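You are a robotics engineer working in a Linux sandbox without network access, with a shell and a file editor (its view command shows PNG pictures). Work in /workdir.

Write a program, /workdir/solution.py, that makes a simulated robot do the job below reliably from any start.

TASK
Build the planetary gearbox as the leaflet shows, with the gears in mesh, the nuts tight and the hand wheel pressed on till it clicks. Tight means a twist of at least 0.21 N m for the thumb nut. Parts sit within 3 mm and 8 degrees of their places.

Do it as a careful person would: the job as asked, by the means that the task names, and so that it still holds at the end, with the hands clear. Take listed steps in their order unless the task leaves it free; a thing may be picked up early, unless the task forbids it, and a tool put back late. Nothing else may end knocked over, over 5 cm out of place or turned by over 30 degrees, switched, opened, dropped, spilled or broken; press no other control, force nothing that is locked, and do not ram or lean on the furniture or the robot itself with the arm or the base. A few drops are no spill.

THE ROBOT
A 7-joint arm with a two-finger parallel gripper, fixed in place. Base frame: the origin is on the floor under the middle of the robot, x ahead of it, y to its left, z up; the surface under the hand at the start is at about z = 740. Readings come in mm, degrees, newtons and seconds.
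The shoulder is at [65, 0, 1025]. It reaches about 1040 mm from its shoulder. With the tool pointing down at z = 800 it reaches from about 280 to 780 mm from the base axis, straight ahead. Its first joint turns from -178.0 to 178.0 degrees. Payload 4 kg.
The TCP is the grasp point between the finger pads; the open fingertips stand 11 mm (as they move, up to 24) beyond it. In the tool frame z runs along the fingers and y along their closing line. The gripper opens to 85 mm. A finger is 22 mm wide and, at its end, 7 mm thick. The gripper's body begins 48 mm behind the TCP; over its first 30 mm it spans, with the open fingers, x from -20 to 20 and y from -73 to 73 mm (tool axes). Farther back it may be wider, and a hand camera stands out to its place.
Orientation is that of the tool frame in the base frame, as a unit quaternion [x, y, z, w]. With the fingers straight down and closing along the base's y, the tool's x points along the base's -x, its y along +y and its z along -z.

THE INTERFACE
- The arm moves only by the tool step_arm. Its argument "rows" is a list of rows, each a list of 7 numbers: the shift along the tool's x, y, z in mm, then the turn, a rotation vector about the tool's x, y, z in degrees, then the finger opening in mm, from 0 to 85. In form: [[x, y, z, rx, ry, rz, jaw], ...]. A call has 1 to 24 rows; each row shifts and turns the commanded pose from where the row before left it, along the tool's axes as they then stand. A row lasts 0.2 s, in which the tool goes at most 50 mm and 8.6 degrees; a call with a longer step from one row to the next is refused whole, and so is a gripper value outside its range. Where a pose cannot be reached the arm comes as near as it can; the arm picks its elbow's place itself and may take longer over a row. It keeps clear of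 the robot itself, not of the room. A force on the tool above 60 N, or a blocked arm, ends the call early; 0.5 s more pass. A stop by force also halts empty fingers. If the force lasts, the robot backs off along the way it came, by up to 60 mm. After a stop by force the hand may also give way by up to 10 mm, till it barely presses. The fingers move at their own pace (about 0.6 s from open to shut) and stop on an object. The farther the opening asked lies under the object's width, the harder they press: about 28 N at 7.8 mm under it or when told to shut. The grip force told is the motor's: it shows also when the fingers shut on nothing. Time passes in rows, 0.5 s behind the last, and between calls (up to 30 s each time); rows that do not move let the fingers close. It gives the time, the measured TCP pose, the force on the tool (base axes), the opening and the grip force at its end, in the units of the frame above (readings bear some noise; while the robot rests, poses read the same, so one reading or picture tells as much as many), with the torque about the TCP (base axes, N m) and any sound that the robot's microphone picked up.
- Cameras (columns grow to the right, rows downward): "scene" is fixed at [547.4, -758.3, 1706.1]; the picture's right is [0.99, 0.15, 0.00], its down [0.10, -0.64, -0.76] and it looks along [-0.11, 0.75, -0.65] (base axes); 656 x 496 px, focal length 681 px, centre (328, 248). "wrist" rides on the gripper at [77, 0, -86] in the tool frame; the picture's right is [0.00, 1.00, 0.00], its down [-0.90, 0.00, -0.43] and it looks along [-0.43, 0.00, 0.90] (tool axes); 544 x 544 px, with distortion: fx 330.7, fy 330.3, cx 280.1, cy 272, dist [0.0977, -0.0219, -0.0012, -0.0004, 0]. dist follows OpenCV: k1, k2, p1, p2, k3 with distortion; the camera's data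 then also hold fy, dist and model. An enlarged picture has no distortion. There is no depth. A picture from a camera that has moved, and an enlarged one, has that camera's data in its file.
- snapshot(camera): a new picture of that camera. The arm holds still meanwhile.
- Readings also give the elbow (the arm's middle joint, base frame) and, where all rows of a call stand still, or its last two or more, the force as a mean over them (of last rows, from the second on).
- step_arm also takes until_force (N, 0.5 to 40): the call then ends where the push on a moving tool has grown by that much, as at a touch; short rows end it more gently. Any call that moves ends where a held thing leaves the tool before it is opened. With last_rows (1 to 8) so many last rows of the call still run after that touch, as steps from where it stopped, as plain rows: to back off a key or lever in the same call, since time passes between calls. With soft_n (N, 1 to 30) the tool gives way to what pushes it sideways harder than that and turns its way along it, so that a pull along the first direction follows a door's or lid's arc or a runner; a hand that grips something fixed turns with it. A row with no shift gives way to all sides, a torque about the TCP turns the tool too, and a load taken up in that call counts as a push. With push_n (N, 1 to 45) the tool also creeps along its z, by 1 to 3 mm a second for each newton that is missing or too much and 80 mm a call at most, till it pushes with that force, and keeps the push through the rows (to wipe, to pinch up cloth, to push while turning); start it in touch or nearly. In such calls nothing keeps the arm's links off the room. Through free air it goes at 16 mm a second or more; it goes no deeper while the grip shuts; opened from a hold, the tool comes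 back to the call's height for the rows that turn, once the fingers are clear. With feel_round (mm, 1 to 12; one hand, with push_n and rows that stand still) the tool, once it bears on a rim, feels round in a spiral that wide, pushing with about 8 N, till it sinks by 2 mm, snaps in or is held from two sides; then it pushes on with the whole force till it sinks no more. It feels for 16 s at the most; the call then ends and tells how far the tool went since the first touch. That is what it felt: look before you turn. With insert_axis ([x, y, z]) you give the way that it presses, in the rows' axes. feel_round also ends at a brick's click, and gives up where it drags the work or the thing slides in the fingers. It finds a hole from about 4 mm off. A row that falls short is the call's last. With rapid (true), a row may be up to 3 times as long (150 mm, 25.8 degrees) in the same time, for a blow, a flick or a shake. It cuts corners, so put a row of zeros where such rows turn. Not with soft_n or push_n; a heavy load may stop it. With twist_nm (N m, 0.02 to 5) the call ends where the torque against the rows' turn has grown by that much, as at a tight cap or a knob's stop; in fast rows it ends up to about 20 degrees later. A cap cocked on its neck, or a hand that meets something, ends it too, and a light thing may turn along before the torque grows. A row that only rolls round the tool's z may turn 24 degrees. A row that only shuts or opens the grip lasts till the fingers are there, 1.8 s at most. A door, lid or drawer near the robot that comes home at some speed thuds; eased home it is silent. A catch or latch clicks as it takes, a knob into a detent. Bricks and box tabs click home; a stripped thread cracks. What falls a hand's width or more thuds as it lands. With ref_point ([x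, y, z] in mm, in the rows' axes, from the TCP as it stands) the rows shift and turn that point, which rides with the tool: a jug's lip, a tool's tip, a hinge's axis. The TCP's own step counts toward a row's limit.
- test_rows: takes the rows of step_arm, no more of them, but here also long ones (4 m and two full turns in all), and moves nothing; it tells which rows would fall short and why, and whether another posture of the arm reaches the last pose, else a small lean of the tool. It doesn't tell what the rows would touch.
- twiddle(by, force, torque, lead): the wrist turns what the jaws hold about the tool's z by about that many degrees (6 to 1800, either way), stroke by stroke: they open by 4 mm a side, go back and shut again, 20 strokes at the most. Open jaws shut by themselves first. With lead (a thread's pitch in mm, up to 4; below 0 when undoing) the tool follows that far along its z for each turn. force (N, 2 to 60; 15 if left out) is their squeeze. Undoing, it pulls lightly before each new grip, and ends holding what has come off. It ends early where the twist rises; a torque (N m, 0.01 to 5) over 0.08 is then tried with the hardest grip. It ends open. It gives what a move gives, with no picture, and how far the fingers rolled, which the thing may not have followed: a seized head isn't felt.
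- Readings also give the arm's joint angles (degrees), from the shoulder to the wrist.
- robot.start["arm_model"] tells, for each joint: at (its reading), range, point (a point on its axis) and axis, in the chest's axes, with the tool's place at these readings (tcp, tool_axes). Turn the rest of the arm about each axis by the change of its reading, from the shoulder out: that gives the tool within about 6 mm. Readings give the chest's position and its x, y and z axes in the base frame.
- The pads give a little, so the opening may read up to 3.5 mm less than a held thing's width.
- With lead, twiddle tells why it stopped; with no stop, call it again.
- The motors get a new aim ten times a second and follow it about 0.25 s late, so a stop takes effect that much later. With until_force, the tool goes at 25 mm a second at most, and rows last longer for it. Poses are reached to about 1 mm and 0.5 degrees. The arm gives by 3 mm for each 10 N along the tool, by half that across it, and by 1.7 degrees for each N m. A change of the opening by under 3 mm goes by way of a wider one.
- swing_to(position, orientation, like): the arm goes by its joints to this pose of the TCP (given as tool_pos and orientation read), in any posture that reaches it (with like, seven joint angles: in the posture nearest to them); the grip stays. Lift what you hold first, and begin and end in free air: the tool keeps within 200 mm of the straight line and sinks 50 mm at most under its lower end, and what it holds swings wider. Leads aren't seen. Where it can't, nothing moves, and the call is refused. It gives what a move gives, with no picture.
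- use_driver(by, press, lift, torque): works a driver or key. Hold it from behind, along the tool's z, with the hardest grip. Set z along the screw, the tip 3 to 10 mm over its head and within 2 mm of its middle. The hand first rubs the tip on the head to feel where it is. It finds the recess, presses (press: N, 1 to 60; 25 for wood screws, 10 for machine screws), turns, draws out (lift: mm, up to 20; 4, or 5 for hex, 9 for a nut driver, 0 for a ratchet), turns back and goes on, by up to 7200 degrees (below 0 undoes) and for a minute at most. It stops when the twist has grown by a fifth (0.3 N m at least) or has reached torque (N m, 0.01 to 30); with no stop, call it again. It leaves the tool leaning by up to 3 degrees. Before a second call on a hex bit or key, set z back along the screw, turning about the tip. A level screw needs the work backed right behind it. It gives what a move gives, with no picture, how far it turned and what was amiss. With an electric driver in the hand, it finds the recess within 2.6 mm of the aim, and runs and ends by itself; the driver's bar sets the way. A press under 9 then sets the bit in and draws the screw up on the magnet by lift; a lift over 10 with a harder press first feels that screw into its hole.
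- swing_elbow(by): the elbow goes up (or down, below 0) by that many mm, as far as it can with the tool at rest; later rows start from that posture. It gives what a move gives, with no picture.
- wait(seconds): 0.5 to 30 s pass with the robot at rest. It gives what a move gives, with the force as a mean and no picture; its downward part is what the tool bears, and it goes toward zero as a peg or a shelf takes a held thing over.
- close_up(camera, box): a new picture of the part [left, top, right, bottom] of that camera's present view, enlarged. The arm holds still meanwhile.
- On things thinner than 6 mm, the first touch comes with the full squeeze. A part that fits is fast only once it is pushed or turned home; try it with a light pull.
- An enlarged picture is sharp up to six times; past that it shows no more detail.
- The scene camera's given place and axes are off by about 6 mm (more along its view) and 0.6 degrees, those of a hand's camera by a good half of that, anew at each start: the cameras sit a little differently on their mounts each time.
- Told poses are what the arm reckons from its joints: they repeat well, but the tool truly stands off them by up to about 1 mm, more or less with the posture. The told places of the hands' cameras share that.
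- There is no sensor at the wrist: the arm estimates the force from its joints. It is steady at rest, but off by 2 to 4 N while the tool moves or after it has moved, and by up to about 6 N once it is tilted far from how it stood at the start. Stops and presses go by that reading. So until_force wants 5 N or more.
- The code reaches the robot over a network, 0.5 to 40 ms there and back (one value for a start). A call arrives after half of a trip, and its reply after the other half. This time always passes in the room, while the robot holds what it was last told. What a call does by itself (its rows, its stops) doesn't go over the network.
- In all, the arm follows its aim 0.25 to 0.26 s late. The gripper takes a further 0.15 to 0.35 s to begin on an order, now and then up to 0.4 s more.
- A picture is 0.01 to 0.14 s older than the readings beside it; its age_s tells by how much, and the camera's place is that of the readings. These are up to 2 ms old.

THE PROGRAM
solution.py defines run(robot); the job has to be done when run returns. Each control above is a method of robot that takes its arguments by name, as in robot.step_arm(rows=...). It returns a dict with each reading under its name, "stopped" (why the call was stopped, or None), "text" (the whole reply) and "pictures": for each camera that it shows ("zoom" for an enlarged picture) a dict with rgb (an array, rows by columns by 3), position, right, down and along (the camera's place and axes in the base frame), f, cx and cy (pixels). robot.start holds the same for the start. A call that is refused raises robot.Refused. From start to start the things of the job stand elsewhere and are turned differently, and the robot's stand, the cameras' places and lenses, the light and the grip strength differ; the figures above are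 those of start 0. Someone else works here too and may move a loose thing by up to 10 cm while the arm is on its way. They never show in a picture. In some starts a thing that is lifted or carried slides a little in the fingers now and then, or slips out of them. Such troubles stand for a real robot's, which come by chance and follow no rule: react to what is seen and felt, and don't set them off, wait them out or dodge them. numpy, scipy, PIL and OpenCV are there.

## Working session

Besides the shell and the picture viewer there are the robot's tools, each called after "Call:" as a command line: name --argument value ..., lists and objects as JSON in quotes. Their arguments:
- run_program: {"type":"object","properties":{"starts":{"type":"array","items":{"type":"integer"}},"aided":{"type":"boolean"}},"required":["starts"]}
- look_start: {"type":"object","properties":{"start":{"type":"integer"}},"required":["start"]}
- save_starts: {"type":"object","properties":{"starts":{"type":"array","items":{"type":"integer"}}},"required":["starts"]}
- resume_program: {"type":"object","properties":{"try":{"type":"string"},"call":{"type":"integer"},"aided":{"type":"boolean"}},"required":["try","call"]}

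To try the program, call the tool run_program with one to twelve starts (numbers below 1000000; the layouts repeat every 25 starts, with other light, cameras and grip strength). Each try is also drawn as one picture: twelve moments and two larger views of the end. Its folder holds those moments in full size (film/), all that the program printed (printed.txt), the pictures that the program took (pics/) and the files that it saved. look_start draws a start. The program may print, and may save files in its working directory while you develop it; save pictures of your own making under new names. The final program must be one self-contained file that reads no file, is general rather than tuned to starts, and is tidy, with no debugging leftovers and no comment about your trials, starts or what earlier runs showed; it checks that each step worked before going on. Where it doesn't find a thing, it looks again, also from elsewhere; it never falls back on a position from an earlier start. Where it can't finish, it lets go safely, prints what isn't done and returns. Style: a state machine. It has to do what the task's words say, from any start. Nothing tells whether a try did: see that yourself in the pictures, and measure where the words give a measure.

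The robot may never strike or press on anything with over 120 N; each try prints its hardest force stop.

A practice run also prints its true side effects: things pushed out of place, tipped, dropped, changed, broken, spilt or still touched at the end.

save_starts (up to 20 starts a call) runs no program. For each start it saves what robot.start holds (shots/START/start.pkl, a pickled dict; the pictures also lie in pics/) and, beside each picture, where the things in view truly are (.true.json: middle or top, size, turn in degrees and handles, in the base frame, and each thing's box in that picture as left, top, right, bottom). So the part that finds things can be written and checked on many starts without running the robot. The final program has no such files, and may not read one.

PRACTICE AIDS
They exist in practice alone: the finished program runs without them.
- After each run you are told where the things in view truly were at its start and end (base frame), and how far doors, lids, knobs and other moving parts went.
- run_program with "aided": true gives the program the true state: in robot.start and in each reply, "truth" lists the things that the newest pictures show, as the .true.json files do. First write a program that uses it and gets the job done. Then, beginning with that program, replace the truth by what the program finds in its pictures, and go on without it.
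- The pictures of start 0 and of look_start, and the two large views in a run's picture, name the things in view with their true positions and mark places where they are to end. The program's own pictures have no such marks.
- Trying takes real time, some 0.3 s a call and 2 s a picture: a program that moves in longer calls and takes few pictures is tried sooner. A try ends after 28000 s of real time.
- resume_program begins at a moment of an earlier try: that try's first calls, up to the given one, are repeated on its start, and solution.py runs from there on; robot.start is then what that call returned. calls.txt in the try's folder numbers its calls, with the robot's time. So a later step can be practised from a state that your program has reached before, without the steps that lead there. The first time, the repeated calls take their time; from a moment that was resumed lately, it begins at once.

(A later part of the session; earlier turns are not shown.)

```bash
cd /workdir && cat src/60_arm.py src/25_parts.py
```

```text
# ---------------------------------------------------------------- the arm


class Slipped(Exception):
    """The fingers have lost what they held."""


class Blocked(Exception):
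    """The arm did not get where it was sent."""


class Arm:
    """Moves the tool through poses in the base frame.

    Rows act on the commanded pose, which no reading gives and round which the tool strays a little;
    a Kalman filter keeps track of it."""

    NOISE = np.diag([0.45] * 3 + [0.2] * 3) ** 2
    ROLL = 136.0

    def __init__(self, robot):
        self.robot = robot
        model, chest = robot.start["arm_model"], np.array(robot.start["chest position"])
        joints = np.array(model["point"])
        self.shoulder = chest + [joints[0, 0], joints[0, 1], joints[1, 2]]
        self.upper_arm, self.forearm = np.linalg.norm(joints[[3, 5]] - joints[[1, 3]], axis=1)
        self.hand = np.linalg.norm(np.array(model["tcp"]) - joints[5])
        self.wrist_limit = model["range"][5][1]
        self.held, self.heard = 0.0, ""
        self.read(robot.start)
        self.jaw = min(85.0, self.width)
        self.forget_aim()

    def read(self, reply):
        self.reply = reply
        self.T = np.eye(4)
        self.T[:3, :3] = Rotation.from_quat(reply["orientation"]).as_matrix()
        self.T[:3, 3] = reply["tool_pos"]
        self.width = reply["width"]
        self.heard += "".join(line for line in reply["text"].splitlines() if line.startswith("heard"))
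        self.at_rest = False
        if self.width < self.held - 6:
            self.held = 0.0
            self.forget_aim()
            raise Slipped("slipped from the fingers")
        return reply

    def forget_aim(self):
        self.aim, self.doubt = self.T.copy(), self.NOISE * 9

    def track_aim(self, aim, free):
        aim = twist(untwist(aim))
        x, y, z = np.radians(aim[:3, 3] - self.aim[:3, 3])
        carry = np.eye(6)
        carry[:3, 3:] = [[0, z, -y], [-z, 0, x], [y, -x, 0]]
        self.aim, self.doubt = aim, carry @ self.doubt @ carry.T + self.NOISE * 0.02
        if free:
            turn = Rotation.from_matrix(self.T[:3, :3] @ aim[:3, :3].T).as_rotvec(degrees=True)
            miss = np.r_[self.T[:3, 3] - aim[:3, 3], turn]
            weighed = np.linalg.solve(self.doubt + self.NOISE, miss)
            if miss @ weighed > 40:
                self.forget_aim()
                return
            fix = twist(self.doubt @ weighed)
            self.aim = placed(fix @ aim, aim[:3, 3] + fix[:3, 3])
            self.doubt = self.doubt - self.doubt @ np.linalg.solve(self.doubt + self.NOISE, self.doubt)

    def control(self, name, **arguments):
        """Any control after which the commanded pose is not known."""
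        reply = self.read(getattr(self.robot, name)(**arguments))
        self.forget_aim()
        return reply

    def screw(self, by, torque):
        """Turns a nut, which leaves the fingers open. Says whether the twist rose to the torque."""
        self.held = 0.0
        reply = self.control("twiddle", by=by, torque=torque, lead=math.copysign(THREAD_PITCH, by))
        self.jaw = self.width
        return "torque asked for" in (reply["stopped"] or "")

    def move(self, *poses, jaw=None, step=30.0, free=True, **options):
        """Goes through the poses in straight lines. Returns why it was stopped, or None."""
        self.jaw = self.jaw if jaw is None else float(jaw)
        way = [self.aim]
        for goal in poses:
            start, change = way[-1], untwist(inv(way[-1]) @ goal)
            count = math.ceil(max(np.linalg.norm(change[:3]) / step, np.linalg.norm(change[3:]) / 8.0, 1e-6))
            way += [blend(start, goal, (k + 1) / count) for k in range(count)]
        for first in range(0, len(way) - 1, 24):
            leg = way[first:first + 25]
            rows = [[*map(float, untwist(inv(a) @ b)), self.jaw] for a, b in zip(leg, leg[1:])]
            stopped = self.read(self.robot.step_arm(rows=rows, **options))["stopped"]
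            if stopped and "on the row's line" in stopped and len(poses) == 1:
                line = unit(leg[-1][:3, 3] - leg[0][:3, 3])
                self.track_aim(pose(*line * (line @ (self.T[:3, 3] - self.aim[:3, 3]))) @ self.aim, False)
                return stopped
            if stopped or "push_n" in options or "soft_n" in options:
                self.forget_aim()
                return stopped
            self.track_aim(self.aim @ inv(leg[0]) @ leg[-1], free)
        return None

    def glide(self, *poses, **options):
        """A move through free air, which has to arrive."""
        stopped = self.move(*poses, **options)
        if stopped or np.abs(untwist(inv(self.T) @ poses[-1])).max() > 4:
            raise Blocked(stopped or "the arm fell short")

    def feel(self, dz, force, step=2.5):
        """Goes straight up or down until the force has grown by so much; says whether it has."""
        return self.move(raised(self.aim, dz), step=step, until_force=force, free=False) is not None

    def set_jaw(self, opening, free=False):
        self.held = 0.0
        self.move(self.aim, self.aim, jaw=opening, free=free)

    def pinch(self, width):
        """Shuts the fingers hard on a thing of this width; says whether it is between them."""
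        self.set_jaw(max(0.0, width - 10))
        self.held = width if -4.5 < self.width - width < 3 else 0.0
        return self.held > 0

    def rest(self):
        """Lets the last creep of a move die away."""
        if not self.at_rest:
            self.read(self.robot.wait(seconds=0.7))
            self.at_rest = True

    def bearing(self, position):
        """Distance and direction of a position, seen from the arm's foot."""
        x, y = np.asarray(position)[:2] - self.shoulder[:2]
        return math.hypot(x, y), math.degrees(math.atan2(y, x))

    def stance(self, radius, azimuth, z, roll=0.0, lean=0.0, cant=0.0):
        """Tool pose from polar coordinates. With no roll the camera is on the far side; lean tips outward."""
        return (pose(*self.shoulder[:2], 0, azimuth) @ twist([radius, 0, z, cant, -lean, 0])
                @ pose(yaw=roll) @ DOWN)

    def coordinates(self, T):
        """The inverse of stance."""
        radius, azimuth = self.bearing(T[:3, 3])
        local = pose(yaw=-azimuth) @ T @ DOWN
        tip = unit(np.cross([0, 0, 1], local[:3, 2])) * tilt_of(local)
        return np.array([radius, azimuth, T[2, 3], yaw_of(twist([0, 0, 0, *-tip]) @ local), -tip[1], tip[0]])

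    def strain(self, T):
        """How far a pose asks too much of the arm's length or of its wrist; 0 if it is within reach."""
        way = T[:3, 3] - self.hand * T[:3, 2] - self.shoulder
        span, full = float(np.linalg.norm(way)), self.upper_arm + self.forearm
        if not 0.37 * full < span < 0.984 * full:
            return max(0.37 * full - span, span - 0.984 * full) + 1
        droop = math.acos((self.forearm ** 2 + span ** 2 - self.upper_arm ** 2) / (2 * self.forearm * span))
        pitch = math.asin(way[2] / span) - droop
        forearm = np.r_[unit(way[:2]) * math.cos(pitch), math.sin(pitch)]
        bend = math.degrees(math.acos(np.clip(forearm @ T[:3, 2], -1, 1)))
        return max(0.0, bend + 8 - self.wrist_limit, abs(self.coordinates(T)[3]) - self.ROLL)


class Eye:
    """The wrist camera."""

    def __init__(self, robot, arm):
        self.robot, self.arm = robot, arm
        self.lens = View(robot.start["pictures"]["wrist"])
        self.told, self.count = inv(arm.T) @ self.lens.told, 1
        self.mount = np.eye(4)

    def view(self, picture):
        view = View(picture, self.mount)
        self.count += 1
        if self.count < 16:
            self.told = blend(self.told, inv(self.arm.T) @ view.told, 1 / self.count)
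        view.tool = view.told @ inv(self.told)
        view.blockers = [(Hand(self.arm.width), view.tool)]
        return view

    def look(self):
        self.arm.rest()
        return self.view(self.robot.snapshot(camera="wrist")["pictures"]["wrist"])

    def close_up(self, points, margin=12):
        """An enlarged picture of as many of the points as the camera sees."""
        self.arm.rest()
        size = self.lens.size
        pixels = np.clip(self.lens.project(points, self.arm.T @ self.told @ self.mount), 0, size)
        low, high = pixels.min(0), pixels.max(0)
        half = int(np.clip((high - low).max() / 2 + margin, size.min() / 10, size.min() / 2 - 1))
        middle = np.clip((low + high) / 2, half, size - half).astype(int)
        box = [*(middle - half).tolist(), *(middle + half).tolist()]
        return self.view(self.robot.close_up(camera="wrist", box=box)["pictures"]["zoom"])


# ---------------------------------------------------------------- the gearbox (mm; heights above the table)

TABLE = 740.0
PLATE_TOP, CARRIER_SEAT, GEAR_SEAT, STUD_TOP = 10.0, 12.3, 21.5, 81.0
STUD_CIRCLE, PIN_CIRCLE = 74.0, 36.0
STUDS, PINS = (60, 300, 180), (0, 120, 240)
THREAD_PITCH = 1.25


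def plate_shape():
    shape = Shape(104, 360, spacing=1.5)
    shape.slab(around([[99.8, 99.8]], 4), 0, PLATE_TOP - 0.2, foot=False)
    for at in around([[87, 87]], 4):
        shape.disc(5.8, PLATE_TOP, PLATE_TOP + 0.9, at, foot=False)
    for at in polar(STUD_CIRCLE, STUDS):
        shape.disc(9, PLATE_TOP, GEAR_SEAT, at)
        shape.disc(3.95, GEAR_SEAT, STUD_TOP, at, bevel=(1, 1.5), foot=False)
    shape.disc(12.2, PLATE_TOP, CARRIER_SEAT - 0.6)
    shape.disc(3.95, CARRIER_SEAT, 34, bevel=(1.2, 1.5), foot=False)
    return shape.finish()


def carrier_shape():
    shape = Shape(47, 120)
    shape.slab(star(18, 11, PIN_CIRCLE), 0, 9)
    for at in polar(PIN_CIRCLE, PINS):
        shape.disc(4, 9, 38, at, bevel=(1.5, 1.5), foot=False)
    shape.bore(4.25, 9)
    return shape.finish()


def bridge_shape():
    shape = Shape(85, 120, spacing=1.0)
    shape.slab(star(18, 11, STUD_CIRCLE), 0, 9)
    for at in polar(STUD_CIRCLE, PINS):
        shape.bore(4.35, 9, at)
    shape.bore(7.5, 9)
    return shape.finish()


def ring_shape():
    """Its lugs lie at 0, 120 and 240 degrees, each in line with a gap between two teeth."""
    shape = Shape(85, 120, spacing=1.0)
    shape.slab(star(66, 11, STUD_CIRCLE), 0, 16)
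    for at in polar(STUD_CIRCLE, PINS):
        shape.bore(4.3, 16, at)
    shape.paint(circle(53), 16, 0, cut=True)
    for root in around(polar(57.2, [-1.5, 1.5]), 36).reshape(36, 2, 2):
        shape.edge(root, 16, closed=False)
    return shape.finish()


def pinion():
    """Twelve teeth, one along x; their ends are pointed, so the full profile spans 3 to 13 mm."""
    shape = Shape(20.5, 30, spacing=0.6)
    flank = np.array([[14.4, 2.1], [16.5, 2.45], [18.5, 1.85], [20.45, 0.75]])
    teeth = around(np.r_[flank * (1, -1), flank[::-1]], 12)
    shape.slab(teeth, 3.1, 13.1, foot=False, top=False)
    shape.slab(circle(14.6), 0, 16.2, foot=False, top=False)
    for tooth, z in itertools.product(teeth.reshape(12, -1, 2), (3.1, 13.1)):
        shape.edge(tooth, z, closed=False)
    for root, z in itertools.product(around(polar(14.6, [9, 21]), 12).reshape(12, 2, 2), (0, 16.2)):
        shape.edge(root, z, closed=False)
    return shape


def planet_shape():
    shape = pinion()
    shape.disc(11.5, 16.2, 29.8)
    shape.bore(7.33, 30, bevel=1.0)
    return shape.finish()


def sun_shape():
    shape = pinion()
    shape.disc(7, 16.2, 55.5, bevel=(1, 1), foot=False)
    shape.disc(5, 55.5, 67, bevel=(1.2, 1.2), foot=False)
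    return shape.finish()


def tube_shape(radius, height, bore):
    shape = Shape(radius, spacing=0.4)
    shape.disc(radius, 0.4, height - 0.4)
    shape.bore(bore, height, bevel=0.9)
    return shape.finish()


def nut_shape():
    shape = Shape(14, spacing=0.5)
    shape.disc(7.95, 0.4, 3.9)
    shape.disc(13.65, 3.9, 13.8)
    shape.bore(4.3, 13.8, bevel=0.85)
    return shape.finish()


def wheel_shape():
    shape = Shape(19.5, spacing=0.6)
    shape.disc(19.25, 0, 19.3, bevel=(3.05, 3.1))
    return shape.finish()


class Pinch:
    """A line on a part for the pads to bear on. It runs up the z of a frame, along whose y they close."""

    def __init__(self, T, width, length):
        self.T, self.width, self.length = T, width, length

    def tool(self, lean, depth=9.0, rise=0.0):
        """Tool pose, leaning about the closing line, with the fingertips `depth` past the line and `rise` up it."""
        angle = math.radians(abs(lean))
        pivot = twist([0, 0, rise + depth * math.cos(angle) + 11 * math.sin(angle), 0, -lean, 0])
        return self.T @ pivot @ pose(z=fingertip(self.width) - depth) @ DOWN

    def hold(self, tool):
        """How many mm of the line lie between the pads."""
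        x, _, z = apply(inv(tool) @ self.T, np.outer(np.arange(0.5, self.length), [0, 0, 1])).T
        return int(((np.abs(x) < 10.6) & (np.abs(z - fingertip(self.width) + 18) < 17.6)).sum())


def all_round(z, width, length, every=15):
    return [Pinch(pose(z=z, yaw=yaw), width, length) for yaw in range(0, 360, every)]


def end_to_end(height):
    return [Pinch(pose(z=height / 2, yaw=yaw) @ twist([0, 0, 0, side, 0, 0]) @ pose(z=-5.5), height, 12)
            for yaw in range(0, 360, 60) for side in (-90, 90)]


def across_arms(*radii):
    """On each of three arms, with the hub on the camera's side."""
    return [Pinch(pose(yaw=yaw) @ pose(radius, 0, 1.5, 180), 22, 7.5) for yaw in PINS for radius in radii]


def on_ring_wall(*teeth):
    """Over the teeth at these angles either side of each lug."""
    return [Pinch(pose(yaw=lug + way * tooth) @ pose(58.2, 0, 1.5, side), 15.5, 14)
            for lug, way, tooth, side in itertools.product(PINS, (-1, 1), teeth, (-90, 90))]


class Part:
    """A kind of part: its look, the pinches it can be fitted by, and makeshifts for getting it out of a corner."""

    def __init__(self, name, shape, paint, area, pinches, makeshifts=(), reversible=False):
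        self.name, self.shape, self.paint, self.area = name, shape, paint, area
        self.pinches, self.makeshifts, self.reversible = pinches, makeshifts, reversible


PLATE = plate_shape()
OVER_TEETH = all_round(3, 41, 10, every=30)
CARRIER = Part("planet carrier", carrier_shape(), "red", (1200, 4500), across_arms(28), across_arms(38))
BUSH = Part("planet bush", tube_shape(7, 30, 4.3), "gold", (50, 700), all_round(9, 14, 21), end_to_end(30), True)
RING = Part("ring gear", ring_shape(), "grey", (3500, 9500), on_ring_wall(25), on_ring_wall(45, 55))
PLANET = Part("planet gear", planet_shape(), "blue", (450, 2000), all_round(17.7, 23, 12), OVER_TEETH + end_to_end(30))
SUN = Part("sun gear", sun_shape(), "gold", (450, 1900), all_round(33, 14, 22), OVER_TEETH + all_round(19, 14, 22))
SPACER = Part("spacer", tube_shape(9, 20, 4.45), "green", (110, 750), all_round(3, 18, 17), end_to_end(20), True)
BRIDGE = Part("bearing bridge", bridge_shape(), "grey", (3000, 8500), across_arms(29), across_arms(48))
NUT = Part("thumb nut", nut_shape(), "grey", (220, 1000), all_round(3, 27.5, 11), end_to_end(14))
WHEEL = Part("hand wheel", wheel_shape(), "orange", (500, 2100), all_round(3, 38.5, 13), end_to_end(19.3))
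PARTS = (RING, BRIDGE, CARRIER, SUN, PLANET, WHEEL, SPACER, BUSH, NUT)


# ---------------------------------------------------------------- the hand


def fingertip(opening):
    """How far the fingertips stand beyond the TCP; the fingers swing on links."""
    return math.sqrt(57.5 ** 2 - (opening / 2 - 5.7) ** 2) - 33.0


class Hand:
    """Gripper, wrist and camera as boxes in the tool frame."""

    def __init__(self, opening):
        y, tip = opening / 2, fingertip(opening)
        finger = [(-11, 11, y, y + 7, tip - 38, tip), (-8, 8, y + 7, y + 13, tip - 40, tip - 7),
                  (-19.5, 19.5, y + 0.5, y + 16, tip - 72, tip - 37), (-14, 14, y, y + 31, tip - 58, tip - 44),
                  (-14, 14, y, y / 2 + 48, tip - 72, tip - 58)]
        body = [(-20, 20, -73, 73, -85, -48), (-46, 46, -46, 46, -330, -78), (-66, -38, -25, 25, -135, -78)]
        camera = [(40, 100, -25, 25, -125, -68), (40, 85, -46, 46, -190, -125)]
        mirrored = [(x0, x1, -y1, -y0, z0, z1) for x0, x1, y0, y1, z0, z1 in finger]
        boxes = np.array(finger + mirrored + body + camera, float)
        self.low, self.high = boxes[:, ::2], boxes[:, 1::2]
        self.in_view = 2 * len(finger) + 1
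        self.prisms = [(np.array([[x0, y0], [x1, y0], [x1, y1], [x0, y1]]), z0, z1)
                       for x0, x1, y0, y1, z0, z1 in boxes[:self.in_view]]

    def hides(self, points, eye):
        ray = (points - eye)[:, None]
        ray = np.where(np.abs(ray) < 1e-6, 1e-6, ray)
        low, high = (self.low[:self.in_view] - 0.4 - eye) / ray, (self.high[:self.in_view] + 0.4 - eye) / ray
        enter, leave = np.minimum(low, high).max(2), np.maximum(low, high).min(2)
        return ((enter < leave) & (enter < 1) & (leave > 0)).any(1)

    def clearance(self, tool, points):
        """Least distance from the hand at this pose to any of the points."""
        local = apply(inv(tool), points)
        local = local[(np.abs(local[:, :2]) < 140).all(1) & (local[:, 2] < 60), None]
        outside = np.maximum(np.maximum(self.low - local, local - self.high), 0)
        return float(np.sqrt((outside ** 2).sum(2).min(initial=40.0 ** 2)))

    def descent(self, tool, points):
        """Least distance to any of the points as the hand comes straight down to this pose."""
        room = math.inf
        for dz in (0, 12, 28, 50, 80):
            room = room and min(room, self.clearance(raised(tool, dz), points))
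        return room

    def lowest(self, tool):
        down = tool[2, :3]
        return float(tool[2, 3] + np.minimum(self.low * down, self.high * down).sum(1).min())
```

```bash
cd /workdir && cat src/20_shape.py src/40_fit.py src/50_find.py
```

```text
# ---------------------------------------------------------------- shapes


class Shape:
    """A part as a stack of discs and slabs on z = 0, with the edges that a camera sees on it."""

    def __init__(self, radius, period=0, spacing=0.8):
        self.radius, self.period, self.spacing = radius, period, spacing
        self.scale = min(10.0, 600.0 / radius)
        self.half = int(radius * self.scale) + 8
        self.heights = np.zeros((2 * self.half + 1,) * 2, np.float32)
        self.floors = self.heights + 1000
        self.points, self.tangents, self.barrels, self.prisms = [], [], [], []

    def paint(self, outline, z0, z1, cut=False):
        """Fills the outline from z0 to z1, or cuts away what it holds outside that span."""
        mask = np.zeros(self.heights.shape, np.uint8)
        cv2.fillPoly(mask, [np.round((outline * self.scale + self.half) * 16).astype(np.int32)], 1, shift=4)
        low, high = (np.maximum, np.minimum) if cut else (np.minimum, np.maximum)
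        self.floors[mask > 0] = low(self.floors[mask > 0], z0)
        self.heights[mask > 0] = high(self.heights[mask > 0], z1)

    def edge(self, line, z=None, closed=True):
        line = np.asarray(line, float)
        line = line if z is None else np.c_[line, np.full(len(line), z)]
        points, tangents = resampled(np.r_[line, line[:1]] if closed else line, self.spacing)
        self.points.append(points)
        self.tangents.append(tangents)

    def slab(self, outline, z0, z1, foot=True, top=True):
        outline = np.asarray(outline, float)
        self.paint(outline, z0, z1)
        self.prisms.append((outline, z0, z1))
        for z, wanted in ((z0, foot), (z1, top)):
            if wanted:
                self.edge(outline, z)

    def disc(self, radius, z0, z1, at=(0, 0), bevel=(0, 0), foot=True):
        inset, drop = bevel
        self.slab(circle(radius, at), z0, z1 - drop, foot)
        self.barrels.append((np.asarray(at, float), radius, z0, z1 - drop))
        if inset:
            self.paint(circle(radius - inset / 2, at), z0, z1 - drop / 2)
            self.slab(circle(radius - inset, at), z1 - drop, z1, foot=False)

    def bore(self, radius, z1, at=(0, 0), bevel=0.0):
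        self.paint(circle(radius, at), z1, 0, cut=True)
        self.paint(circle(radius + bevel, at), bevel, z1 - bevel, cut=True)
        for extra in sorted({0.0, bevel}):
            self.edge(circle(radius + extra, at), z1 - bevel + extra)
            self.edge(circle(radius + extra, at), bevel - extra)

    def finish(self):
        self.points, self.tangents = np.concatenate(self.points), np.concatenate(self.tangents)
        self.height = float(self.heights.max())
        self.skin = np.concatenate([np.c_[rim, np.full(len(rim), z)] for outline, z0, z1 in self.prisms
                                    for rim in [resampled(np.r_[outline, outline[:1]], 3.0)[0]]
                                    for z in np.linspace(z0, z1, math.ceil((z1 - z0) / 6) + 1)])
        brush = cv2.getStructuringElement(cv2.MORPH_ELLIPSE, (5, 5))
        self.floors, self.heights = cv2.dilate(self.floors, brush), cv2.erode(self.heights, brush)
        self.middle, self.size = np.array([0, 0, self.height / 2]), max(self.radius, self.height / 2)
        self.flip = pose(z=self.height) @ DOWN
        probes = np.random.default_rng(0).uniform([-1, -1, 0], 1, (600, 3)) * [self.radius, self.radius, self.height]
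        self.bulk = probes[self.holds(probes)][:20]
        self.sights = {}
        return self

    def holds(self, points):
        """Which points lie inside the shape."""
        cell = np.clip(np.round(points[..., :2] * self.scale).astype(int) + self.half, 0, 2 * self.half)
        at, z = (cell[..., 1], cell[..., 0]), points[..., 2]
        return (z > self.floors[at] + 0.1) & (z < self.heights[at] - 0.1)

    def hides(self, points, eye):
        """Which points this shape hides from the eye, all in the shape's frame."""
        ray = unit(eye - points)
        ray = np.where(np.abs(ray) < 1e-6, 1e-6, ray)
        low = ([-self.radius, -self.radius, 0] - points) / ray
        high = ([self.radius, self.radius, self.height] - points) / ray
        enter = np.maximum(np.minimum(low, high).max(1), 0.3)
        leave = np.maximum(low, high).min(1)
        hidden = np.zeros(len(points), bool)
        cross = np.flatnonzero(leave > enter)
        if len(cross):
            share = np.linspace(0, 1, 90) ** 1.4
            reach = enter[cross, None] + (leave - enter)[cross, None] * share
            hidden[cross] = self.holds(points[cross, None] + reach[..., None] * ray[cross, None]).any(1)
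        return hidden

    def edges(self, eye):
        """Points and directions of the edges in sight of the eye."""
        points, tangents = [self.points], [self.tangents]
        for at, radius, z0, z1 in self.barrels:
            away = eye[:2] - at
            if np.hypot(*away) > 2 * radius and z1 - z0 > self.spacing:
                z = np.arange(z0 + self.spacing / 2, z1, self.spacing)
                graze = math.degrees(math.acos(radius / np.hypot(*away)))
                for side in (-graze, graze):
                    xy = at + polar(radius, math.degrees(math.atan2(away[1], away[0])) + side)
                    points.append(np.c_[np.tile(xy, (len(z), 1)), z])
                    tangents.append(np.tile([0, 0, 1.0], (len(z), 1)))
        points, tangents = np.concatenate(points), np.concatenate(tangents)
        keep = ~self.hides(points, eye) & (np.abs((unit(eye - points) * tangents).sum(1)) < 0.97)
        return points[keep], tangents[keep]

    def sight(self, side):
        """A fixed number of the edge points and directions that show from one of the SIDES."""
        if side not in self.sights:
            edges = np.array(self.edges(self.middle + 220 * SIDES[side]), np.float32)
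            self.sights[side] = edges[:, np.linspace(0, edges.shape[1] - 1, 110).astype(int)]
        return self.sights[side]


def sphere(count):
    """Directions spread evenly all round."""
    z = np.linspace(1, -1, count)
    return np.c_[polar(np.sqrt(1 - z * z), 137.508 * np.arange(count)), z]


SIDES = sphere(200)


def resampled(line, spacing):
    """Evenly spaced points on a broken line, and its direction at each."""
    steps = np.diff(line, axis=0)
    run = np.r_[0, np.cumsum(np.linalg.norm(steps, axis=1))]
    count = max(1, round(run[-1] / spacing))
    at = (np.arange(count) + 0.5) * run[-1] / count
    return np.stack([np.interp(at, run, column) for column in line.T], 1), unit(steps[np.searchsorted(run, at) - 1])


def circle(radius, at=(0, 0)):
    return polar(radius, np.arange(0, 360, 5.0)) + at


def around(piece, count):
    """A piece of outline, repeated round the z axis."""
    piece = np.asarray(piece, float)
    size = piece.shape[1]
    return np.concatenate([piece @ pose(yaw=360 / count * k)[:size, :size].T for k in range(count)])


def star(hub, half_width, length):
    """Outline of a round hub with three round-ended arms, the first along x."""
    root = math.degrees(math.asin(half_width / hub))
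    tip = polar(half_width, np.linspace(-90, 90, 25)) + (length, 0)
    return around(np.r_[tip, polar(hub, np.linspace(root, 120 - root, 40))], 3)


# ---------------------------------------------------------------- fitting shapes to pictures


def search(view, shape, candidates, reach, blur, others=()):
    """Best of the candidate poses, each shifted level by up to `reach` mm, and its score."""
    best = (-1.0, candidates[0])
    field = view.field(blur * view.pixels_per_mm(candidates[0][:3, 3]))
    ticks = np.arange(-math.ceil(reach / blur), math.ceil(reach / blur) + 1) * blur
    shifts = np.array([s for s in itertools.product(ticks, ticks) if math.hypot(*s) <= reach + blur / 2])
    for T in candidates:
        points, tangents = view.edges(shape, T, others)
        if len(points) < 12:
            continue
        some = np.linspace(0, len(points) - 1, min(len(points), 300)).astype(int)
        points, tangents = points[some], tangents[some]
        pixels, normals = view.trace(T, points, tangents)
        flow = np.stack([view.project(apply(T, points) + axis) - pixels for axis in np.eye(3)[:2]])
        doubled = np.c_[normals[:, 0] ** 2 - normals[:, 1] ** 2, 2 * normals[:, 0] * normals[:, 1]]
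        found = sample(field, pixels + np.tensordot(shifts, flow, 1))
        scores = np.minimum((found * doubled).sum(2), 1.0).mean(1)
        if scores.max() > best[0]:
            best = (float(scores.max()), pose(*shifts[scores.argmax()]) @ T)
    return best[::-1]


def adjust(views, shape, posed, sigma, reaches=(1.2, 0.7, 0.4, 0.3), others=()):
    """Least squares on edges. posed(x, view) is the shape's pose; sigma is how far each x may be from 0.

    Returns x and the share of the shape's edges that the pictures bear out."""
    sigma = np.asarray(sigma, float)
    x, quality = np.zeros(len(sigma)), 0.0
    for reach in reaches:
        sights = [(view, *view.edges(shape, posed(x, view), others)) for view in views]
        sights = [sight for sight in sights if len(sight[1]) > 5]
        for _ in range(2 if sights else 0):
            rows, gaps, weights, borne = [], [], [], []
            for view, points, tangents in sights:
                T = posed(x, view)
                scale = view.pixels_per_mm(apply(T, points.mean(0)))
                window = max(reach * scale, 1.5)
                pixels, normals = view.trace(T, points, tangents)
                gap, strength = view.gaps(pixels, normals, window)
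                moved = [view.project(apply(posed(x + 0.01 * e, view), points)) for e in np.eye(len(x))]
                rows.append(np.stack([((m - pixels) * normals).sum(1) for m in moved], 1) / (0.01 * scale))
                gaps.append(gap / scale)
                weights.append(strength / (1 + (gap / (0.4 * window)) ** 2))
                borne.append((strength > 0.25) & (np.abs(gap) < max(0.22 * scale, 1.0)))
            J, gap, weight = np.concatenate(rows) * sigma, np.concatenate(gaps), np.concatenate(weights) / 0.3 ** 2
            pull = J.T @ (weight * gap) - x / np.maximum(sigma, 1e-9)
            x = x + sigma * np.linalg.solve(J.T @ (J * weight[:, None]) + np.eye(len(x)), pull)
            quality = float(np.concatenate(borne).mean())
    return x, quality


LEVEL = (5, 5, 0, 0, 0, 10)


def refine(views, shape, T, sigma=LEVEL, pivot=None, **options):
    """Pose near T that fits the pictures best, and its quality; sigma goes by the axes of the pivot."""
    pivot = pose(*T[:3, 3]) if pivot is None else pivot
    offset = inv(pivot) @ T
    x, quality = adjust(views, shape, lambda x, view: pivot @ twist(x) @ offset, sigma, **options)
    return pivot @ twist(x) @ offset, quality


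def hand_eye(views, shape, T):
    """How the camera sits on its mount, the pose of a shape on the table near T, and the fit's quality."""
    sigma = np.array([4, 4, 4, 0.5, 0.5, 0.5, 8, 8, 1e-6, 3])
    points, sights = shape.skin[::20], []
    for view in views:
        rough, _ = search(view, shape, [T @ pose(z=z, yaw=yaw) for z in (-6, 0, 6) for yaw in range(-3, 4)], 18, 1.2)
        alone, _ = refine([view], shape, rough, (4, 4, 4, 0.5, 0.5, 1), reaches=(3, 2, 1.2, 0.7))
        sights.append((view, view.project(apply(alone, points))))

    def posed(x, view):
        return view.T @ inv(view.told @ twist(x)) @ T @ pose(*x[6:])

    def misses(share):
        gaps = [view.project(apply(posed(share * sigma, view), points)) - pixels for view, pixels in sights]
        return np.r_[np.ravel(gaps), share]

    first = least_squares(misses, np.zeros(len(sigma)), loss="soft_l1").x * sigma
    x, quality = adjust(views, shape, lambda x, view: posed(first + x, view), sigma, reaches=(1.2, 0.7, 0.4, 0.4))
    return twist(first + x), T @ pose(*(first + x)[6:]), quality


# ---------------------------------------------------------------- finding things


def tints(view):
    """Per pixel: log red over green, log green over blue, log green."""
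    logs = np.log(cv2.GaussianBlur(view.rgb.astype(np.float32), (0, 0), 0.8) + 6)
    return np.dstack([logs[..., 0] - logs[..., 1], logs[..., 1] - logs[..., 2], logs[..., 1]])


def table_tint(views):
    """The wooden table's tint, against which colours are told apart under any light."""
    pixels = np.concatenate([tints(view)[::4, ::4].reshape(-1, 3) for view in views])
    pixels = pixels[pixels[:, 2] > np.percentile(pixels[:, 2], 90) - 0.8]
    return np.median(pixels[np.abs(pixels[:, 1] - np.percentile(pixels[:, 1], 85)) < 0.08], axis=0)


def paints(view, tint):
    """A mask for each colour."""
    red, yellow, light = np.moveaxis(tints(view) - tint, 2, 0)
    wood = (np.abs(red) < 0.09) & (yellow > -0.13) & (yellow < 0.2) & (light > -1.2)
    return {"wood": wood, "grey": (np.abs(red + 0.12) < 0.15) & (yellow < -0.13) & (yellow > -0.55),
            "red": (red > 0.45) & (yellow < 0.22), "orange": (red > 0.36) & (yellow > 0) & (yellow < 2.2 * red),
            "gold": (yellow > 0.25) & (red > -0.08) & (red < 0.36), "green": (red < -0.3) & (yellow > -0.2),
            "blue": (red < -0.2) & (yellow <= -0.55)}


class Thing:
    """A part at a pose."""

    def __init__(self, part, T, quality=1.0):
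        self.part, self.T, self.quality = part, T, quality

    def body(self):
        return self.part.shape, self.T

    def middle(self):
        return apply(self.T, self.part.shape.middle)

    def points(self):
        return apply(self.T, self.part.shape.skin)

    def standing(self):
        """Whether it stands upright on the table."""
        return tilt_of(self.T) < 4 and self.T[2, 3] < TABLE + 2.5


def blobs(view, mask, area):
    """Table positions of the mask's patches whose area in square mm is within the range."""
    _, _, stats, centres = cv2.connectedComponentsWithStats(mask.astype(np.uint8))
    for count, centre in zip(stats[1:, cv2.CC_STAT_AREA], centres[1:]):
        if count > 12:
            spot = view.ground(centre, TABLE + 12)[0]
            sight = unit(spot - view.T[:3, 3])
            size = count * (sight @ view.T[:3, 2]) / view.pixels_per_mm(spot) ** 2
            if area[0] < size < area[1] and sight[2] < -0.6:
                yield spot


def recognise(view, part, spot):
    """The part fitted to what the picture shows near a spot on the table."""
    shape, blur = part.shape, max(0.7, 1.2 / view.pixels_per_mm(spot))
    turn = math.degrees(2.5 * blur / shape.radius)
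    candidates = [pose(*spot[:2], TABLE, yaw) for yaw in np.arange(0, shape.period or 1, turn)]
    T, _ = search(view, shape, candidates, 6 + shape.radius / 7, blur)
    return Thing(part, *refine([view], shape, T, reaches=(2 * blur, blur, 0.4)))


def silhouette(view, shape, T):
    mask = np.zeros(view.size[::-1], np.uint8)
    for outline, z0, z1 in shape.prisms:
        low, high = (np.clip(view.project(apply(T, np.c_[outline, np.full(len(outline), z)])), -4000, 4000)
                     for z in (z0, z1))
        walls = np.stack([low, np.roll(low, 1, 0), np.roll(high, 1, 0), high], 1)
        for polygon in (low, high, *walls):
            cv2.fillPoly(mask, [np.round(polygon * 8).astype(np.int32)], 1, shift=3)
    return mask > 0


def grown(mask, pixels):
    """The mask grown by so many pixels, or shrunk if that is below 0."""
    if pixels < 0:
        return ~grown(~mask, -pixels)
    return cv2.distanceTransform((~mask).astype(np.uint8), cv2.DIST_L2, 5) <= pixels


def covered(view, bodies, margin):
    """Mask of what the hand and the (shape, pose) bodies cover in a picture, grown by a margin in pixels."""
    return grown(np.any([silhouette(view, *body) for body in itertools.chain(bodies, view.blockers)], axis=0), margin)


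def spot_things(view, masks, fixtures):
    """The loose parts that a picture shows upright; fixtures are (shape, pose) of what is not loose."""
    taken, things = covered(view, fixtures, 3), []
    for part in PARTS:
        for spot in blobs(view, masks[part.paint] & ~taken, part.area):
            if not view.unblocked(np.c_[circle(0.7 * part.shape.radius, spot[:2]), np.full(72, spot[2])]).all():
                continue
            thing = recognise(view, part, spot)
            body = silhouette(view, part.shape, thing.T)
            border = grown(body, 6) & ~grown(body, 3) & ~taken
            if thing.quality > 0.25 and border.any() and masks[part.paint][border].mean() < 0.08:
                things.append(thing)
                taken |= grown(body, 3) & ~masks["wood"]
    return things


class Plan:
    """The survey pictures laid together as a plan of the table."""

    CELL = 4.0

    def __init__(self, views, tint, middle):
        ticks = np.arange(-800, 800, self.CELL)
        self.origin = middle[:2] + ticks[0]
        cells = np.dstack(np.meshgrid(middle[0] + ticks, middle[1] + ticks, TABLE + 5)).reshape(-1, 3)
        steepest, colours = np.full(len(cells), 0.6), np.zeros((len(cells), 2), bool)
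        for view in views:
            steep = unit(view.T[:3, 3] - cells)[:, 2]
            better = steep > steepest
            better[better] = view.unblocked(cells[better])
            column, row = np.round(view.project(cells[better])).astype(int).T
            masks = paints(view, tint)
            colours[better] = np.c_[masks["wood"][row, column], masks["grey"][row, column]]
            steepest[better] = steep[better]
        self.wood, self.grey, self.seen = (m.reshape(len(ticks), -1) for m in (*colours.T, steepest > 0.6))
        tops = self.patches(grown(grown(self.wood, -3), 3))
        self.table = cv2.convexHull(np.concatenate(tops[:1] or [np.zeros((3, 2), np.float32)]))

    def patches(self, mask):
        """Outlines of the mask's patches in base coordinates, the largest first."""
        contours, _ = cv2.findContours(mask.astype(np.uint8), cv2.RETR_EXTERNAL, cv2.CHAIN_APPROX_SIMPLE)
        outlines = [(contour[:, 0] * self.CELL + self.origin).astype(np.float32) for contour in contours]
        return sorted(outlines, key=cv2.contourArea, reverse=True)

    def inside(self, position):
        """How far a position lies inside the table's edge."""
        return cv2.pointPolygonTest(self.table, (float(position[0]), float(position[1])), True)

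    def top_in(self, view):
        """Mask of the table top in a picture, without its very edge."""
        spots = view.ground(np.dstack(np.meshgrid(*map(np.arange, view.size))), TABLE)[:, :2]
        corners = cv2.approxPolyDP(self.table, 6, True)[:, 0]
        on = np.ones(len(spots), bool)
        for corner, (x, y) in zip(corners, unit(np.roll(corners, -1, 0) - corners)):
            on &= (spots - corner) @ [-y, x] > 6
        return on.reshape(view.size[::-1])

    def bulky(self, mask):
        """Outlines of the mask's patches on the table that are too broad to be loose parts."""
        table = np.zeros(mask.shape, np.uint8)
        cv2.fillConvexPoly(table, np.round((self.table[:, 0] - self.origin) / self.CELL).astype(np.int32), 1)
        return self.patches(grown(grown(grown(mask & (table > 0), 2), -12), 10))

    def plate(self):
        """Rough pose of the base plate, up to quarter turns, or None."""
        for outline in self.bulky(self.grey):
            middle, sides, yaw = cv2.minAreaRect(outline)
            if 180 < min(sides) and max(sides) < 235:
                return pose(*middle, TABLE, yaw)
        return None

    def leaflet(self, plate):
        """Ends of the leaflet's foot, left then right as seen from the plate, or None."""
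        for outline in self.bulky(self.seen & ~self.wood):
            if cv2.pointPolygonTest(outline, tuple(map(float, plate[:2, 3])), False) >= 0:
                continue
            corners = cv2.approxPolyDP(cv2.convexHull(outline), 10, True)[:, 0].astype(float)
            sides = [(a, b) for a, b in zip(corners, np.roll(corners, -1, 0))
                     if np.linalg.det([b - a, plate[:2, 3] - a]) < 0]
            left, right = max(sides, key=lambda side: np.linalg.norm(side[1] - side[0]), default=corners[[0, 0]])
            if np.linalg.norm(right - left) > 200:
                way = unit(right - left)
                run = (outline[np.abs((outline - left) @ [-way[1], way[0]]) < 50] - left) @ way
                return left + run.min() * way, left + run.max() * way
        return None


def leaflet_board(left, right):
    """Shape and pose of the leaflet, which rises backward from its foot, and points all over it."""
    width, length, slope = float(np.linalg.norm(right - left)) + 16, 305.0, 60.0
    shape = Shape(max(width, length))
    shape.slab([(-6, -width / 2), (length, -width / 2), (length, width / 2), (-6, width / 2)], 0, 3)
    way = right - left
    foot = pose(*(left + right) / 2, TABLE, math.degrees(math.atan2(way[0], -way[1])))
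    board = foot @ twist([0, 0, 0, 0, -slope, 0])
    face = np.dstack(np.meshgrid(np.linspace(0, length, 21), np.linspace(-width / 2, width / 2, 30), 0.0))
    face = face.reshape(-1, 3)
    return shape.finish(), board, np.r_[apply(board, face), apply(foot, face * [0.65, 1, 0] + [0, 0, 4])]
```

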